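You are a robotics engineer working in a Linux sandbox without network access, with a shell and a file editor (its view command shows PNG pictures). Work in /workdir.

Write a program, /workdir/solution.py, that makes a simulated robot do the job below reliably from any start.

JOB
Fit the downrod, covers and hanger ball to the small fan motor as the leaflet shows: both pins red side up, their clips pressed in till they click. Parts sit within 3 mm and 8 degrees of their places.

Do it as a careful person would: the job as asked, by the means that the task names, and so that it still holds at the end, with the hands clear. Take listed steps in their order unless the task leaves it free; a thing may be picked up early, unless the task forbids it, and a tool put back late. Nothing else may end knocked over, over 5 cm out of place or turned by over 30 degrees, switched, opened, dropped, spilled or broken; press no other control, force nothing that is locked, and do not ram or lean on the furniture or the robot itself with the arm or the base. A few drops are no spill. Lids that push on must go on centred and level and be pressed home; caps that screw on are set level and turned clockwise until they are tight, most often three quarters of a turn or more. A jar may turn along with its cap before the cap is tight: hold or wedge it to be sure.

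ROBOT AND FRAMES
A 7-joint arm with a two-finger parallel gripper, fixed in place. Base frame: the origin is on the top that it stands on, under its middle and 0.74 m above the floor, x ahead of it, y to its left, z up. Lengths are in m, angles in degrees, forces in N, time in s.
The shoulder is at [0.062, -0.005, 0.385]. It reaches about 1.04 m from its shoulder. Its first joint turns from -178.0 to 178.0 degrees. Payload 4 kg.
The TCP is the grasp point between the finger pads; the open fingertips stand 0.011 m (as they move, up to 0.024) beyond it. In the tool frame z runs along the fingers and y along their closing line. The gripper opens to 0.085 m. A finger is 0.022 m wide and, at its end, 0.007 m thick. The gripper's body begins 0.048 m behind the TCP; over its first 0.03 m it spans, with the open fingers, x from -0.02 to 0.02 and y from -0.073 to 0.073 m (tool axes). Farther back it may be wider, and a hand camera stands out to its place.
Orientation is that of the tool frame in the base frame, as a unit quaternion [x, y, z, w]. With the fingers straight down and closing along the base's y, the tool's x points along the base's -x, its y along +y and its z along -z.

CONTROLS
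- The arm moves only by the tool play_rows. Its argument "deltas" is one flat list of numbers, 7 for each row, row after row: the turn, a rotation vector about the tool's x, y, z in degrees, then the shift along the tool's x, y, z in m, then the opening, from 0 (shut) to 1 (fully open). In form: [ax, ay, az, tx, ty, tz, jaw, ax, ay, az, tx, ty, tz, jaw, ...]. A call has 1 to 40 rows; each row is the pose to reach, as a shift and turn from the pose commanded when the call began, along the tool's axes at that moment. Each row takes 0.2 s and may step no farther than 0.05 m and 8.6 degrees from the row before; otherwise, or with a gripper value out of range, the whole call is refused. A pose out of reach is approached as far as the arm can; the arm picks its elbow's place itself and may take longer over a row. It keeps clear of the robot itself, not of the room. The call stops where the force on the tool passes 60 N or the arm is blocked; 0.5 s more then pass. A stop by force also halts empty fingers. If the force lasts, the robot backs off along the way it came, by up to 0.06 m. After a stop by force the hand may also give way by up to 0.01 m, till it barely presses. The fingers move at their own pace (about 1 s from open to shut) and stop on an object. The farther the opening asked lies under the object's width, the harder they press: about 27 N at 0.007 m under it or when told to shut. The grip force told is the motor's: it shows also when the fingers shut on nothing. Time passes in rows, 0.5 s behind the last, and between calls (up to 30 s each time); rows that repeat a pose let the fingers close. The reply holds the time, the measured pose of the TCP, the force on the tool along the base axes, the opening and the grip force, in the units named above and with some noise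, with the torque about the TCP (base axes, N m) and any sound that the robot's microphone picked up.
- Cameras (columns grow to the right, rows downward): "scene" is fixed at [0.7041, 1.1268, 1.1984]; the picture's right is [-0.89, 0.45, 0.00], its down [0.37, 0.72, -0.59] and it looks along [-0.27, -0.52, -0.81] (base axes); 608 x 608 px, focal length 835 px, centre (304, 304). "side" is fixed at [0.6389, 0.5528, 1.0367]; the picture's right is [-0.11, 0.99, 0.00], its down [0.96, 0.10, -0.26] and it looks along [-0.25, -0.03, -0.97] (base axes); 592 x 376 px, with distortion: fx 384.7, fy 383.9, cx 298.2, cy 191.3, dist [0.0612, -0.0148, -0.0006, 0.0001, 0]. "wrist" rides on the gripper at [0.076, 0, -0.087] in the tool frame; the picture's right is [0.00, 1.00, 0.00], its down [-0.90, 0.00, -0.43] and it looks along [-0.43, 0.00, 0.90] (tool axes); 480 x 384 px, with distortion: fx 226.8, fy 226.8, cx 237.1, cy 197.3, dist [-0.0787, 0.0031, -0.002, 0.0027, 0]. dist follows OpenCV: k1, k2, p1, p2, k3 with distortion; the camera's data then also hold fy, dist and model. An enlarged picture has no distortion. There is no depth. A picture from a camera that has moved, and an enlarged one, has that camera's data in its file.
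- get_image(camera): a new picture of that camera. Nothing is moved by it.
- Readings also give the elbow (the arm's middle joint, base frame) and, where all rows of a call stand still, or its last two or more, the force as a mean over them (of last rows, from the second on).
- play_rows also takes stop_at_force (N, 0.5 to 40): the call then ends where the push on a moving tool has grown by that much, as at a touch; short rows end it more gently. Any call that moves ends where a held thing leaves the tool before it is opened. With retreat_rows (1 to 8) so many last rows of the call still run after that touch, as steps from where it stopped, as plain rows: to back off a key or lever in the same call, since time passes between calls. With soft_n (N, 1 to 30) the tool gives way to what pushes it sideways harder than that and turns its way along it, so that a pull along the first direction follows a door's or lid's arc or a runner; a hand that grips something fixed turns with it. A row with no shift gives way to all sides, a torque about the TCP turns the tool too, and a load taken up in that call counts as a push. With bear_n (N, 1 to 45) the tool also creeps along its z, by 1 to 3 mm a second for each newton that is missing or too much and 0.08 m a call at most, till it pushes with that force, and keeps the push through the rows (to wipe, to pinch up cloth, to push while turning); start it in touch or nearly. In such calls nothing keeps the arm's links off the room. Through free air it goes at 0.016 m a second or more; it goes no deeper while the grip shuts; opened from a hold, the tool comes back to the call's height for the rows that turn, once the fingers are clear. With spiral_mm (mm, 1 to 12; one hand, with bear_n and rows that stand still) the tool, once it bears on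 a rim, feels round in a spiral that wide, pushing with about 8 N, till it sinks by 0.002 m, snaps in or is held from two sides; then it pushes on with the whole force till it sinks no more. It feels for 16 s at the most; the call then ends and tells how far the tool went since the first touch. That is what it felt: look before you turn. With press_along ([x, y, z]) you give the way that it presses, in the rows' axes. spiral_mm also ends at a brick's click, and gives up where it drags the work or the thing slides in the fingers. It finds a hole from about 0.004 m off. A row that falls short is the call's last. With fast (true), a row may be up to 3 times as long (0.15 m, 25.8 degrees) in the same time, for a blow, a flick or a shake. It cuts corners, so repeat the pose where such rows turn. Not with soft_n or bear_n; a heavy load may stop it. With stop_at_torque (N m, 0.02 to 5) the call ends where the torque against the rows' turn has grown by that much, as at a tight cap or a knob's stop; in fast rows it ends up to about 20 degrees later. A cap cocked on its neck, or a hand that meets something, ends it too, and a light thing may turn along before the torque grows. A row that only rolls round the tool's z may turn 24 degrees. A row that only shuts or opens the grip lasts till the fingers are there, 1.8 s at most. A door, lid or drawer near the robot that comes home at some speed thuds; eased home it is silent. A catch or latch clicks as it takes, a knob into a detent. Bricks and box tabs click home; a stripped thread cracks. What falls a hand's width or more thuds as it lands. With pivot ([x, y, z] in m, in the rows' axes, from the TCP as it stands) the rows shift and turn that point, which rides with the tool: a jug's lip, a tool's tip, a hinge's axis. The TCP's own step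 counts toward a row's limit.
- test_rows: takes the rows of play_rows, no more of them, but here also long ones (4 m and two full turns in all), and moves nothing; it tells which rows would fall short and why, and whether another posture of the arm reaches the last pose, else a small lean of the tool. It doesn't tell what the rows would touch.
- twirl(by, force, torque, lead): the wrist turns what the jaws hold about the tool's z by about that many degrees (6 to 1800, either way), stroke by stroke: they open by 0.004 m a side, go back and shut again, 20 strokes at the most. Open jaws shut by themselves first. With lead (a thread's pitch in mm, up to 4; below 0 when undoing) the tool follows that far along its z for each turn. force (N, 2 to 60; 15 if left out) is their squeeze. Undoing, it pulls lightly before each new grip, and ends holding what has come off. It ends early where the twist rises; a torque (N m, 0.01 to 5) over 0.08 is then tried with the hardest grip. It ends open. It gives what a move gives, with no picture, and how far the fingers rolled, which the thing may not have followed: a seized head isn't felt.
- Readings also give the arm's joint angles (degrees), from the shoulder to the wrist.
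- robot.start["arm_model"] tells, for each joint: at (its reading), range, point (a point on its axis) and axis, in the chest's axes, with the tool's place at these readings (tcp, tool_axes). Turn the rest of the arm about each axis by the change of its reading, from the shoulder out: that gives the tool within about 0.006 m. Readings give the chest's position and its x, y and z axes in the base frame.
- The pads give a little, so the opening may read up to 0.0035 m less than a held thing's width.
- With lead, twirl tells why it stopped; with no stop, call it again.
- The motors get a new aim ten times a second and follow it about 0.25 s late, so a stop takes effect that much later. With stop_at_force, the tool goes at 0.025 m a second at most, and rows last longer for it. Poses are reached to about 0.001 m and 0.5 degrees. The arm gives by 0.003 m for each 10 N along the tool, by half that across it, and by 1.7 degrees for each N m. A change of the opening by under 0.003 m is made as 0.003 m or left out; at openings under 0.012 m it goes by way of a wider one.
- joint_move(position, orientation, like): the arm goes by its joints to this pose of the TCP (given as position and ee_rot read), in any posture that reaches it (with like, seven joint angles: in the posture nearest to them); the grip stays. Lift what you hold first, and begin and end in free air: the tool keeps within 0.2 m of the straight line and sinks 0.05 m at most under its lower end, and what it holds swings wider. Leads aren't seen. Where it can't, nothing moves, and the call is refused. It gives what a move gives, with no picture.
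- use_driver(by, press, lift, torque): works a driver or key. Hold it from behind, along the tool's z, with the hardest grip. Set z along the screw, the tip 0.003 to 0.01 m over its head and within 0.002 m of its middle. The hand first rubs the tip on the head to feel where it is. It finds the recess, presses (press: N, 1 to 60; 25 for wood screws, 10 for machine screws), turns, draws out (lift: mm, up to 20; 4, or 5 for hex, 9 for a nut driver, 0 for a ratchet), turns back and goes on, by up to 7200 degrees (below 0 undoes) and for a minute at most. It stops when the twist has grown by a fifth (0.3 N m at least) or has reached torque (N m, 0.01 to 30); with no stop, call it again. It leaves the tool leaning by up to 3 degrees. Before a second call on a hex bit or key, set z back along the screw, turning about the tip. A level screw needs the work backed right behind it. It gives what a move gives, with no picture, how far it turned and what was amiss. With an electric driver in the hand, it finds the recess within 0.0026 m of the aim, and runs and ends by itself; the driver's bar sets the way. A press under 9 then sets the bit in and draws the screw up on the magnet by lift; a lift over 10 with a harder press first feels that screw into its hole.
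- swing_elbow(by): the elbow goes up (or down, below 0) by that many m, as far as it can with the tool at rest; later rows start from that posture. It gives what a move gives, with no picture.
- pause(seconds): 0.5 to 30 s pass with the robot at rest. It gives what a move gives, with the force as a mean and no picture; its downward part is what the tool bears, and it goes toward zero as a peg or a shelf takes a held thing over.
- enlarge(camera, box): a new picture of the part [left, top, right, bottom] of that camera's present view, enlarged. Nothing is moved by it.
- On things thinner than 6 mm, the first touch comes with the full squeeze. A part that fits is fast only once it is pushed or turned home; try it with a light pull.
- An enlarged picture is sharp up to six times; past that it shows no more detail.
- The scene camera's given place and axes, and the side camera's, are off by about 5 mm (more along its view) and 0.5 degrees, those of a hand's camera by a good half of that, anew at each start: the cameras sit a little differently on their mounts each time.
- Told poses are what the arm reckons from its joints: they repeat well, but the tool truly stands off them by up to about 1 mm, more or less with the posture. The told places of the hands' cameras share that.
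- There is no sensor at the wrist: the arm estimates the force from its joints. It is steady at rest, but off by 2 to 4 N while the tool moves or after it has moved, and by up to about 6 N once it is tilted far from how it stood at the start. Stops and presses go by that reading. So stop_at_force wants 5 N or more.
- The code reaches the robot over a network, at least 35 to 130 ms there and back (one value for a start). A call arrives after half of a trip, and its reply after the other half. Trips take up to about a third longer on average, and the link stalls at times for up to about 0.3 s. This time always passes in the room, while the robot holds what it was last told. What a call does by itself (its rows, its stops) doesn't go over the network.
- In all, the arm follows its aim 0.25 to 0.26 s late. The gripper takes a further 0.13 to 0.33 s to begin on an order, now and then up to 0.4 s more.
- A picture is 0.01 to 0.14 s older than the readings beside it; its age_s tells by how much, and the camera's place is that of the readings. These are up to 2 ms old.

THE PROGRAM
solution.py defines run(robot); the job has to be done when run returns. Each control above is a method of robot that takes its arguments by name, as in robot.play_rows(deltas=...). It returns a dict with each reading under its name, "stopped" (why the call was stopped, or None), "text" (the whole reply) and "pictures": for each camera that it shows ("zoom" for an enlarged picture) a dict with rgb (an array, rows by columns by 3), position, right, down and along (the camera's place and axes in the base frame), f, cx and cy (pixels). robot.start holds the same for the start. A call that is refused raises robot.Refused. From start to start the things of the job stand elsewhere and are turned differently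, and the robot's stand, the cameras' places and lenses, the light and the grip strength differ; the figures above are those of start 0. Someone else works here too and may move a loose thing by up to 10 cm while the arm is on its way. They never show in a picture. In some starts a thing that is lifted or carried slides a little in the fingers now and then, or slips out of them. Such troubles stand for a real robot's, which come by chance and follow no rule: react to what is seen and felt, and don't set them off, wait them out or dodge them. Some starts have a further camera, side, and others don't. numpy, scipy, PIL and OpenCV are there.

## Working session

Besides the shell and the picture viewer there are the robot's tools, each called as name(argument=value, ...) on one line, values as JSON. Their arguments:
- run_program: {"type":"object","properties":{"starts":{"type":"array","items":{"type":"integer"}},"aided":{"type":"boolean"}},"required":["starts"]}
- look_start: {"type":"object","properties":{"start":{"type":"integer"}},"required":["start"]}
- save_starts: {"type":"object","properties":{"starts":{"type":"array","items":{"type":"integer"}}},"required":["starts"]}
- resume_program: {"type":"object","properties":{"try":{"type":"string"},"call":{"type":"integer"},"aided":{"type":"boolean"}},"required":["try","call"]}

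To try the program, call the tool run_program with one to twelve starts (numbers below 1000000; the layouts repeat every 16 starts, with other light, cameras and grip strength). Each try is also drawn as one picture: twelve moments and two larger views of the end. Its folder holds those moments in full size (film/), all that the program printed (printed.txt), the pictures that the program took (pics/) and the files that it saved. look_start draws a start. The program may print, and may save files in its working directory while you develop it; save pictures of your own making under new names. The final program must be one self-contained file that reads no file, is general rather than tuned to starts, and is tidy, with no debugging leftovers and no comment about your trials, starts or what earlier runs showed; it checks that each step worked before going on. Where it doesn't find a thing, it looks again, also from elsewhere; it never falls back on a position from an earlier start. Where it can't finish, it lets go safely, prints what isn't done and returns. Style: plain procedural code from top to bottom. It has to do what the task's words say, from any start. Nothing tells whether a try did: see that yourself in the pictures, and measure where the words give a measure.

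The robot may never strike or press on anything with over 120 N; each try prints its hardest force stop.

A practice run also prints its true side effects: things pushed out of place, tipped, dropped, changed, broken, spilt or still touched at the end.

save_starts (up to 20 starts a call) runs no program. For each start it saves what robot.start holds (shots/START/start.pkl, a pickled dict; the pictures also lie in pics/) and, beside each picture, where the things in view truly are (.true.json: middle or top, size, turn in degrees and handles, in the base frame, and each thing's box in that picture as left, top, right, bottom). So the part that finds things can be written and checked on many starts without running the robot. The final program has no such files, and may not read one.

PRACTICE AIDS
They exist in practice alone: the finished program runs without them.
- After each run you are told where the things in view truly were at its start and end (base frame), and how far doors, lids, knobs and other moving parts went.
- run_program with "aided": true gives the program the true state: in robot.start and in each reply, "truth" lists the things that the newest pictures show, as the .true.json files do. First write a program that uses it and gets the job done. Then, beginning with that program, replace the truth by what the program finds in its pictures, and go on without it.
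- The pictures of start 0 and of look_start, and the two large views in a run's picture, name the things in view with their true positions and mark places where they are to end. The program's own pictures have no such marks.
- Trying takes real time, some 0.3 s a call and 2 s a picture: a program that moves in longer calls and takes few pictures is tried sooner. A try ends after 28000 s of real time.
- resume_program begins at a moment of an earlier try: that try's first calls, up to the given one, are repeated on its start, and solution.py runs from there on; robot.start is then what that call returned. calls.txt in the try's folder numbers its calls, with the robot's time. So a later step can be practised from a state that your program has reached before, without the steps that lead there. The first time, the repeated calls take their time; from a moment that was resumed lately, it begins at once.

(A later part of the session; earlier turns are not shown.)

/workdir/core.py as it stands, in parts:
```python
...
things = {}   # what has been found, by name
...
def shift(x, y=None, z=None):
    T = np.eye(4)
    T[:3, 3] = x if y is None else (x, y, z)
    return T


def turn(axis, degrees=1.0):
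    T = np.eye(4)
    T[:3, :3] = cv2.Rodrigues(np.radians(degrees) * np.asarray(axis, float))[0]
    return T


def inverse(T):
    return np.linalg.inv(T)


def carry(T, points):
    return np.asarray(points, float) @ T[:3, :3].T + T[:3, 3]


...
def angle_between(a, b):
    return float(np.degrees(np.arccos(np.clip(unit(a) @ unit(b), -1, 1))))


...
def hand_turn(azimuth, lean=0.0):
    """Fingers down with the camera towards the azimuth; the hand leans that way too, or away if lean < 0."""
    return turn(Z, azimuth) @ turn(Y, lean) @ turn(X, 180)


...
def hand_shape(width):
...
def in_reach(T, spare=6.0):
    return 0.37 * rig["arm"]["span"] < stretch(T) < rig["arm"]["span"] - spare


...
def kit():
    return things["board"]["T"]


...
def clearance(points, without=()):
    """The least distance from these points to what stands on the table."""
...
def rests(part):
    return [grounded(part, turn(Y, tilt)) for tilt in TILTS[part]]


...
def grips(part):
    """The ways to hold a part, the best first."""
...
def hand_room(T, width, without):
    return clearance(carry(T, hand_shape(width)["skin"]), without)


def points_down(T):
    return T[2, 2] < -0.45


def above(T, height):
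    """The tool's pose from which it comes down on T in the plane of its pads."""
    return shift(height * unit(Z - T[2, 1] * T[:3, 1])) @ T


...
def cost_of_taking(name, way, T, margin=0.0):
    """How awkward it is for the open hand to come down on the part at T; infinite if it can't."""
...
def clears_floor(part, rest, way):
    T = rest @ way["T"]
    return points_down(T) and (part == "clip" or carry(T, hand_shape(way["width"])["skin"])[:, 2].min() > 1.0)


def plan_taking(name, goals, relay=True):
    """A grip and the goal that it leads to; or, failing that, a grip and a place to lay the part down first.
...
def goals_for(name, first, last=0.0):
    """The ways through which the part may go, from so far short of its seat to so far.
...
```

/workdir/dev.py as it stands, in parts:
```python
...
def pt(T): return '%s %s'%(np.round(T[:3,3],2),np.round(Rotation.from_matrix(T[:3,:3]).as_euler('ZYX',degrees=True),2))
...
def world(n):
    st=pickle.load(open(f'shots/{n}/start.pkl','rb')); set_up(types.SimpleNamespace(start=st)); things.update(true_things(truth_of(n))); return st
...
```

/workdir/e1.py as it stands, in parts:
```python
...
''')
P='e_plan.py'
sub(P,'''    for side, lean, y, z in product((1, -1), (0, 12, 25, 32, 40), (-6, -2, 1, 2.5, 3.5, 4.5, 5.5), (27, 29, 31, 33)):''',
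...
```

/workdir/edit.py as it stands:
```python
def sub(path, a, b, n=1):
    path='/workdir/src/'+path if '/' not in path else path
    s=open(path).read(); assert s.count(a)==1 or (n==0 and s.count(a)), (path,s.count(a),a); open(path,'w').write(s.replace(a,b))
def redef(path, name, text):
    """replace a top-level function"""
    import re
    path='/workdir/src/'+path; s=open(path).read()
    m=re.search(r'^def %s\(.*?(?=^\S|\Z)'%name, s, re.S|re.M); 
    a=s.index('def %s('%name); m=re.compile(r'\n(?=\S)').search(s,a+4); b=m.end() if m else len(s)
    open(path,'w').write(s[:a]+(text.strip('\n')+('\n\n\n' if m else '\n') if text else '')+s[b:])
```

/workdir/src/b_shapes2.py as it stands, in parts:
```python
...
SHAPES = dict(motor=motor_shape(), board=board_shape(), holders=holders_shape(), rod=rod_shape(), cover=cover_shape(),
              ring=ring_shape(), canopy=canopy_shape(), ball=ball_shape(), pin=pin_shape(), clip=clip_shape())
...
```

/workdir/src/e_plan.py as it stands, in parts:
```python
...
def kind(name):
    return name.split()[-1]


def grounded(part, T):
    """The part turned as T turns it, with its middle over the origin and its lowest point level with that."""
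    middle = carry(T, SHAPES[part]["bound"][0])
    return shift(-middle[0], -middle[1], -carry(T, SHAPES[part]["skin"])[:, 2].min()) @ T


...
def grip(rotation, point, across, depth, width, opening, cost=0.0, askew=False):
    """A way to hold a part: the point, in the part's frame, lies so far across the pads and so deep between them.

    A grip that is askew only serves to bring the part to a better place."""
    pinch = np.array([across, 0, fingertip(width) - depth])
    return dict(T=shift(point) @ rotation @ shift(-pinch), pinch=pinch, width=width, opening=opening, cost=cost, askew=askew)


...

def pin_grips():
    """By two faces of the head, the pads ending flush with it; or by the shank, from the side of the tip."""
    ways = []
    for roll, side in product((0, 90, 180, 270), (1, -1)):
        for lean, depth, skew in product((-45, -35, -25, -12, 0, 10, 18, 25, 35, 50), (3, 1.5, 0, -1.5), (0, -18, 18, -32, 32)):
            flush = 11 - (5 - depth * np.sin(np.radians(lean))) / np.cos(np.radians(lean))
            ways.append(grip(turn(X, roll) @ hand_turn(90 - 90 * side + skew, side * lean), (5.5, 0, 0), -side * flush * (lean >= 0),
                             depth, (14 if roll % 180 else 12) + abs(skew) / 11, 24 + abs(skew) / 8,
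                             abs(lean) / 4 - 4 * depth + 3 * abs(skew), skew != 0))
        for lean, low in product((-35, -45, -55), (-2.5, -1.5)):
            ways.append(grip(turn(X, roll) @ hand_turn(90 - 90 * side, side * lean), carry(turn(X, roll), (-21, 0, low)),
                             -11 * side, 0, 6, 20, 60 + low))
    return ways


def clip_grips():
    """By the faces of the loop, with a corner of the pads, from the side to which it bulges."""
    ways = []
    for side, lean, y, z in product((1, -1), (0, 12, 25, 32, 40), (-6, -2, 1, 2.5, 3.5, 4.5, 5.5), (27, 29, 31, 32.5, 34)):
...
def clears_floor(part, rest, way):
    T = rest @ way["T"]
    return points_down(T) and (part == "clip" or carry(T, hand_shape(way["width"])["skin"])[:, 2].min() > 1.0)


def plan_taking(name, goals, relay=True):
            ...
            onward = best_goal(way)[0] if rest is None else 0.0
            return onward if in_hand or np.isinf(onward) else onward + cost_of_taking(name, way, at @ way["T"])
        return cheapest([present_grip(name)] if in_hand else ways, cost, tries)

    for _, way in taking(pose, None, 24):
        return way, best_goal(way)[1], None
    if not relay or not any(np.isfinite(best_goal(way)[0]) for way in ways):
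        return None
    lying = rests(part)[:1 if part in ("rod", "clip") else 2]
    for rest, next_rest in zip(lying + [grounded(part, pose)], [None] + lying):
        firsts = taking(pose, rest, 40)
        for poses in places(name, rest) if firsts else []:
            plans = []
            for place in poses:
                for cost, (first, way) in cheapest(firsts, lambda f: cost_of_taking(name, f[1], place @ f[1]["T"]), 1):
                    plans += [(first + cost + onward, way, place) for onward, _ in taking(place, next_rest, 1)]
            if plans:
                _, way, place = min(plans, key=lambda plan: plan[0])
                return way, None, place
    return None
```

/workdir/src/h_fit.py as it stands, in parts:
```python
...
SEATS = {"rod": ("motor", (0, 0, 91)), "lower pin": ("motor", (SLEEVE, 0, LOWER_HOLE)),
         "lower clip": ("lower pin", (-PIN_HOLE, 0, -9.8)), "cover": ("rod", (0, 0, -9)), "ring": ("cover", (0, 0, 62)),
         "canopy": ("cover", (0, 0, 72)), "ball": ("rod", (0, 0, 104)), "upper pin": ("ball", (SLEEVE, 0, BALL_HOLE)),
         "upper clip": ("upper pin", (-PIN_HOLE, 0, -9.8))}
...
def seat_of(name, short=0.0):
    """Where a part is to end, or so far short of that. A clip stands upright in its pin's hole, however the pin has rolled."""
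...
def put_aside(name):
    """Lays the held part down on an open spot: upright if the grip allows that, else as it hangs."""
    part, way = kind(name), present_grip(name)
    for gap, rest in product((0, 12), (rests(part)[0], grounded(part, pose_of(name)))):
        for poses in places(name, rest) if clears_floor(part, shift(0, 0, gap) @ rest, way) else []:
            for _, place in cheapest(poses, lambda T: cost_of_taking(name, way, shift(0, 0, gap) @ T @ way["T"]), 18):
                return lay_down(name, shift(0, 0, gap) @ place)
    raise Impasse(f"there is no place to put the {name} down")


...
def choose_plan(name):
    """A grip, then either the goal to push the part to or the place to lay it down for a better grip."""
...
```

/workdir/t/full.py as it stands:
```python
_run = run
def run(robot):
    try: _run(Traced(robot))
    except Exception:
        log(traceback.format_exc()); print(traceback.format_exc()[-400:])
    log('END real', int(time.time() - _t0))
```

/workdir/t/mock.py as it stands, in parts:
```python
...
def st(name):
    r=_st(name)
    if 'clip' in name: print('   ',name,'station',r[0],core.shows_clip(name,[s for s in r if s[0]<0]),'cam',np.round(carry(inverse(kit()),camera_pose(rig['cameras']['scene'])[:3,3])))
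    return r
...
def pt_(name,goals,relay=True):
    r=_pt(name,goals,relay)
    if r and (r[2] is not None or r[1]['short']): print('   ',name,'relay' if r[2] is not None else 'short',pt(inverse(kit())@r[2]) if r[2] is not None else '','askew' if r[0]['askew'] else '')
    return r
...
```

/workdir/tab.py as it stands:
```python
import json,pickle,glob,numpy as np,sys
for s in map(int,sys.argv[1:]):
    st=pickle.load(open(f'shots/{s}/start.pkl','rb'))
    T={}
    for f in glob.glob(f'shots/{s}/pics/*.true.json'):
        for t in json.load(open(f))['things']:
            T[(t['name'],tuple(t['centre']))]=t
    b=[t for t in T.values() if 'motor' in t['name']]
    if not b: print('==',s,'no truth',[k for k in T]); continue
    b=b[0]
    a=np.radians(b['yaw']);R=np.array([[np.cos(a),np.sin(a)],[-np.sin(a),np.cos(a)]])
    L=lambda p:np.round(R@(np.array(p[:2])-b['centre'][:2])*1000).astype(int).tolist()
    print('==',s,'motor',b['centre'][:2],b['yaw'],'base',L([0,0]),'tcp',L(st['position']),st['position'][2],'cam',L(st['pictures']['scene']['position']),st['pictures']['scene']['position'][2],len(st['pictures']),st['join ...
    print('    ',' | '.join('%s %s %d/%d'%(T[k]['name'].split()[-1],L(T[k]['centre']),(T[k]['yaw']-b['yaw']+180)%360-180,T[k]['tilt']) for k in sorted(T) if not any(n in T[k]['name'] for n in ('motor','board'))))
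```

```bash
cd /workdir && python3 tab.py 3; python3 tab.py 8; python3 tab.py 5; cat > t/p3.py <<'EOF'
import sys,core,collections
from dev import *
for n in map(int,sys.argv[1:]):
    world(n)
    print('layout',n,'robot',carry(inverse(kit()),[0,0,0]))
    for p in ('pin 1','pin 2'):
        T=things[p]['T']; print(p,pt(inverse(kit())@T))
        for m in ('rod','cover','ring','canopy','ball'): things[m]['lost']=True
        why=collections.Counter()
        for way in grips('pin'):
            t=T@way['T']
            if not points_down(t): continue
            if not (in_reach(t) and in_reach(above(t,45))): why['reach',way['askew']]+=1; continue
            if min(hand_room(t,w,[p]) for w in (way['width'],way['opening']))<=1: why['room',way['askew']]+=1; continue
            if hand_room(t,way['opening'],[p,'board'])<=2.5: why['room2',way['askew']]+=1; continue
            c=cost_of_taking(p,way,t)
            why['ok' if np.isfinite(c) else 'other',way['askew']]+=1
            if np.isfinite(c) and why['ok',way['askew']]<5: print('     ',pt(way['T']),way['cost'],c,[clears_floor('pin',r,way) for r in rests('pin')])
        print(dict(why))
EOF
python3 -m t.p3 3 8
```

```text
== 3 no truth [('short downrod', (0.553, 0.317, 0.085)), ('cross pin', (0.66, 0.051, 0.005)), ('coupling cover', (0.785, 0.234, 0.053)), ('trim ring', (0.538, -0.064, 0.013)), ('white canopy', (0.306, -0.032, 0.035)), ('hanger ball', (0.631, 0.381, 0.035)), ('cross pin', (0.68, 0.349, 0.014)), ('spring clip', (0.41, -0.076, 0.034)), ('spring clip', (0.452, -0.034, 0.034))]
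== 8 no truth [('short downrod', (0.588, 0.352, 0.085)), ('cross pin', (0.858, 0.34, 0.013)), ('coupling cover', (0.714, 0.211, 0.053)), ('trim ring', (0.344, -0.121, 0.014)), ('white canopy', (0.329, 0.07, 0.035)), ('hanger ball', (0.666, 0.416, 0.035)), ('cross pin', (0.814, 0.232, 0.016)), ('spring clip', (0.445, -0.041, 0.034))]
== 5 motor [0.511, 0.112] 45.0 base [-441, 282] tcp [-71, -116] 0.2825 cam [892, -449] 1.0302 3 [-38.5, 48.3, -68.1, 88.4, 45.9, 74.9, 144.7]
     cover [349, -94] -37/0 | pin [221, 111] -12/6 | pin [165, -194] -35/90 | leaflet [25, 276] 4/0 | ball [274, 55] -30/0 | downrod [175, 66] 25/0 | clip [-205, -112] 0/2 | ring [-401, -6] 9/0 | canopy [-231, 64] 146/0
layout 3 robot [-440.18  231.88    0.  ]
pin 1 [  78.47 -198.2     6.67] [ 2. -6.  0.]
{('room', False): 76, ('reach', False): 16, ('room', True): 256, ('reach', True): 80}
pin 2 [303.15  -4.66  15.67] [-9. -6.  0.]
      [11.5   0.   21.75] [  0.   0. 180.] -12.0 -10.391181303350757 [np.True_, np.False_]
      [11.5  -0.   21.75] [180.   0. 180.] -12.0 39.08228372062628 [np.True_, np.False_]
      [11.5   0.   23.25] [  0.   0. 180.] -6.0 -4.392180365666883 [np.True_, np.False_]
      [11.5  -0.   23.25] [180.   0. 180.] -6.0 45.111977214014146 [np.True_, np.False_]
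      [11.21 -1.85 21.74] [-18.   0. 180.] 42.0 44.21658090856849 [np.True_, np.False_]
      [11.21  1.85 21.74] [ 18.   0. 180.] 42.0 46.276382121694 [np.True_, np.False_]
      [11.21 -1.85 21.74] [162.   0. 180.] 42.0 91.68187477499656 [np.True_, np.False_]
      [11.21  1.85 21.74] [-162.    0.  180.] 42.0 77.15809502619894 [np.True_, np.False_]
{('ok', False): 29, ('reach', False): 40, ('room', False): 23, ('ok', True): 68, ('reach', True): 176, ('room', True): 92}
layout 8 robot [-489.68  231.88    0.  ]
pin 1 [ 347.31 -146.47   15.78] [-130.  -10.    0.]
{('reach', False): 88, ('reach', True): 320, ('room', True): 16}
pin 2 [ 249.95 -194.69   21.47] [-90. -20.   0.]
      [-3.69  0.   19.71] [  0. -25. 180.] -5.75 29.4157709571692 [np.False_, np.False_]
      [-3.69 -0.   19.71] [180.  25. 180.] -5.75 27.354165681836534 [np.False_, np.False_]
      [-4.33  0.   21.07] [  0. -25. 180.] 0.25 34.65519564088659 [np.True_, np.False_]
      [-4.33 -0.   21.07] [180.  25. 180.] 0.25 32.543376587668035 [np.True_, np.False_]
      [ 1.2  -1.4  21.26] [ 18. -12. 180.] 45.0 61.36395333087255 [np.True_, np.False_]
      [ 1.2  -1.4  21.26] [-162.   12.  180.] 45.0 67.82074005535544 [np.True_, np.False_]
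      [-3.24 -2.84 19.7 ] [ 18. -25. 180.] 48.25 71.79332373342555 [np.False_, np.False_]
      [-3.24 -2.84 19.7 ] [-162.   25.  180.] 48.25 70.99714392022914 [np.False_, np.False_]
{('reach', False): 61, ('ok', False): 11, ('room', False): 4, ('reach', True): 288, ('ok', True): 45, ('room', True): 15, ('room2', True): 4}
```

```bash
cd /workdir && python3 - <<'EOF'
from edit import *
redef('e_plan.py','pin_grips','''
def pin_grips():
    """By two sides of the head, the pads ending flush with it; by the head's ends, over the shank; or by the shank."""
    ways = []
    for roll, side in product((0, 90, 180, 270), (1, -1)):
        for lean, depth, skew in product((-45, -35, -25, -12, 0, 10, 18, 25, 35, 50), (3, 1.5, 0, -1.5), (0, -25, 25)):
            flush = 11 - (5 - depth * np.sin(np.radians(lean))) / np.cos(np.radians(lean))
            ways.append(grip(turn(X, roll) @ hand_turn(90 - 90 * side + skew, side * lean), (5.5, 0, 0), -side * flush * (lean >= 0),
                             depth, (14 if roll % 180 else 12) + abs(skew) / 11, 24 + abs(skew) / 8,
                             abs(lean) / 4 - 4 * depth + 5 * abs(skew), skew != 0))
        for more, across in product((15, 25, 35, 45, 55, 65), (-6, 0, 6)):
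            ways.append(grip(turn(X, roll + (more if roll % 180 == 0 else 90 - more)) @ hand_turn(90 * side), (5.5, 0, 0), across,
                             -3.7, 11, 22, 20 + abs(more - 40) / 2 + abs(across), True))
        for lean, low in product((-35, -45, -55), (-2.5, -1.5)):
            ways.append(grip(turn(X, roll) @ hand_turn(90 - 90 * side, side * lean), carry(turn(X, roll), (-21, 0, low)),
                             -11 * side, 0, 6, 20, 60 + low))
    return ways
''')
sub('e_plan.py','askew','makeshift',0)
sub('e_plan.py','A grip that is makeshift only serves','A makeshift grip only serves')
EOF
sed -i "s/'askew' if r\[0\]\['askew'\] else ''/('makeshift' if r[0]['makeshift'] else ''),'w %.0f'%r[0]['width'],pt(r[0]['T'])/" t/mock.py; sed -i 's/askew/makeshift/g' t/p3.py
sed -i "s/    if 'clip' in name: print('   ',name,'station'/    if 'clip' in name and r[0][2]!=44: print('   ',name,'station'/" t/mock.py
./build.sh t/full.py && (timeout 550 python3 -m t.mock 1 2 3 4 5 6  > /tmp/m1.txt 2>&1 & timeout 550 python3 -m t.mock 7 8 12 13 15 > /tmp/m2.txt 2>&1; wait; cat /tmp/m1.txt /tmp/m2.txt)
```

```text
layout 1
    lower pin relay [  67.82 -150.22   16.51] [-140.    -6.6    0. ]  w 12 [ 0.67 -0.   22.74] [180.  12. 180.]
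    ring free z 324 up -0.56 dq 300 [ -1  25  55 137 153  10 171]
   bad [] cpu 62
layout 2
    lower pin relay [  65.06 -145.44   16.51] [-160.    -6.6    0. ] makeshift w 11 [ 5.5  12.02 25.78] [ 90.  25. 180.]
   bad [] cpu 47
layout 3
    lower pin relay [  94.4  -146.72   16.51] [-25.   -6.6  -0. ] makeshift w 11 [  5.5  -12.02  25.78] [-90.  25. 180.]
   bad [] cpu 48
layout 4
    ball free z 264 up -0.95 dq 275 [ 48  69  33  45 153 -62 154]
    ball held z 320 up -0.97 dq 300 [  53   24   46  101  153  -53 -147]
    upper pin relay [  94.4  -146.72   16.51] [-25.   -6.6  -0. ] makeshift w 11 [  5.5  -16.32  23.3 ] [ 90. -35. 180.]
   bad [] cpu 55
/workdir/core.py:1870: UserWarning: Gimbal lock detected. Setting third angle to zero since it is not possible to uniquely determine all angles.
  if plan := plan_taking(name, goals_for(name, HALTS[kind(name)][0], last), relay):
layout 5
    lower pin relay [  81.39 -155.83   16.51] [-85.   -6.6   0. ]  w 12 [11.5   0.   21.75] [  0.   0. 180.]
    ball free z 264 up -0.96 dq 274 [ 37  71  29  37 152 -76 145]
    ball held z 320 up -1.00 dq 297 [  49   33   56   91  151  -71 -153]
    upper pin relay [  94.45 -133.26   15.42] [25. -5. 90.]  w 14 [11.5  23.24 -0.  ] [ 0.  0. 90.]
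    upper pin relay [  80. -140.   20.] [75. 90.  0.]  w 6 [-34.91  20.67  -0.  ] [55.  0. 90.]
    upper pin relay [  80. -140.   20.] [-145.   90.    0.]  w 6 [-34.91  -0.   -20.67] [-0. 55. -0.]
    upper pin relay [  95.35 -135.89   16.51] [15.  -6.6  0. ]  w 6 [-26.15   0.    24.03] [  0. -35. 180.]
   bad [] cpu 70
layout 6
    lower pin relay [ 101.39 -135.83   16.51] [-85.   -6.6   0. ]  w 12 [11.5   0.   21.75] [  0.   0. 180.]
    upper pin relay [  91.24 -151.24   16.51] [-45.   -6.6   0. ] makeshift w 11 [ 5.5  16.32 23.3 ] [ 90.  35. 180.]
   bad [] cpu 57
layout 7
    lower pin relay [  69.78 -152.18   16.51] [-130.    -6.6    0. ]  w 12 [ 0.67 -0.   22.74] [180.  12. 180.]
   bad [] cpu 49
layout 8
    lower pin relay [  66.72 -154.4    16.51] [-65.   -6.6   0. ] makeshift w 11 [  5.5  -16.32  23.3 ] [ 90. -35. 180.]
    upper pin relay [  95.35 -135.89   16.51] [15.  -6.6  0. ]  w 12 [-4.33 -0.   21.07] [180.  25. 180.]
   bad [] cpu 61
layout 12
    lower pin relay [133.02 -70.88  16.51] [35.  -6.6  0. ]  w 12 [11.5  -0.   23.25] [180.   0. 180.]
    upper pin relay [ -70.88 -126.98   16.51] [55.  -6.6 -0. ] makeshift w 11 [  5.5  -16.32  23.3 ] [-90.  35. 180.]
   bad [] cpu 62
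layout 13
    upper pin relay [  94.4  -146.72   16.51] [-25.   -6.6  -0. ]  w 12 [ 0.67  0.   22.74] [  0. -12. 180.]
   bad [] cpu 51
layout 15
    lower pin relay [ 110.22 -107.82   16.51] [50.  -6.6 -0. ] makeshift w 11 [ 5.5   6.59 28.32] [-90. -25. 180.]
    upper pin relay [  95.65 -137.24   16.51] [10.  -6.6  0. ]  w 12 [-4.96  0.   22.43] [  0. -25. 180.]
   bad [] cpu 59
```

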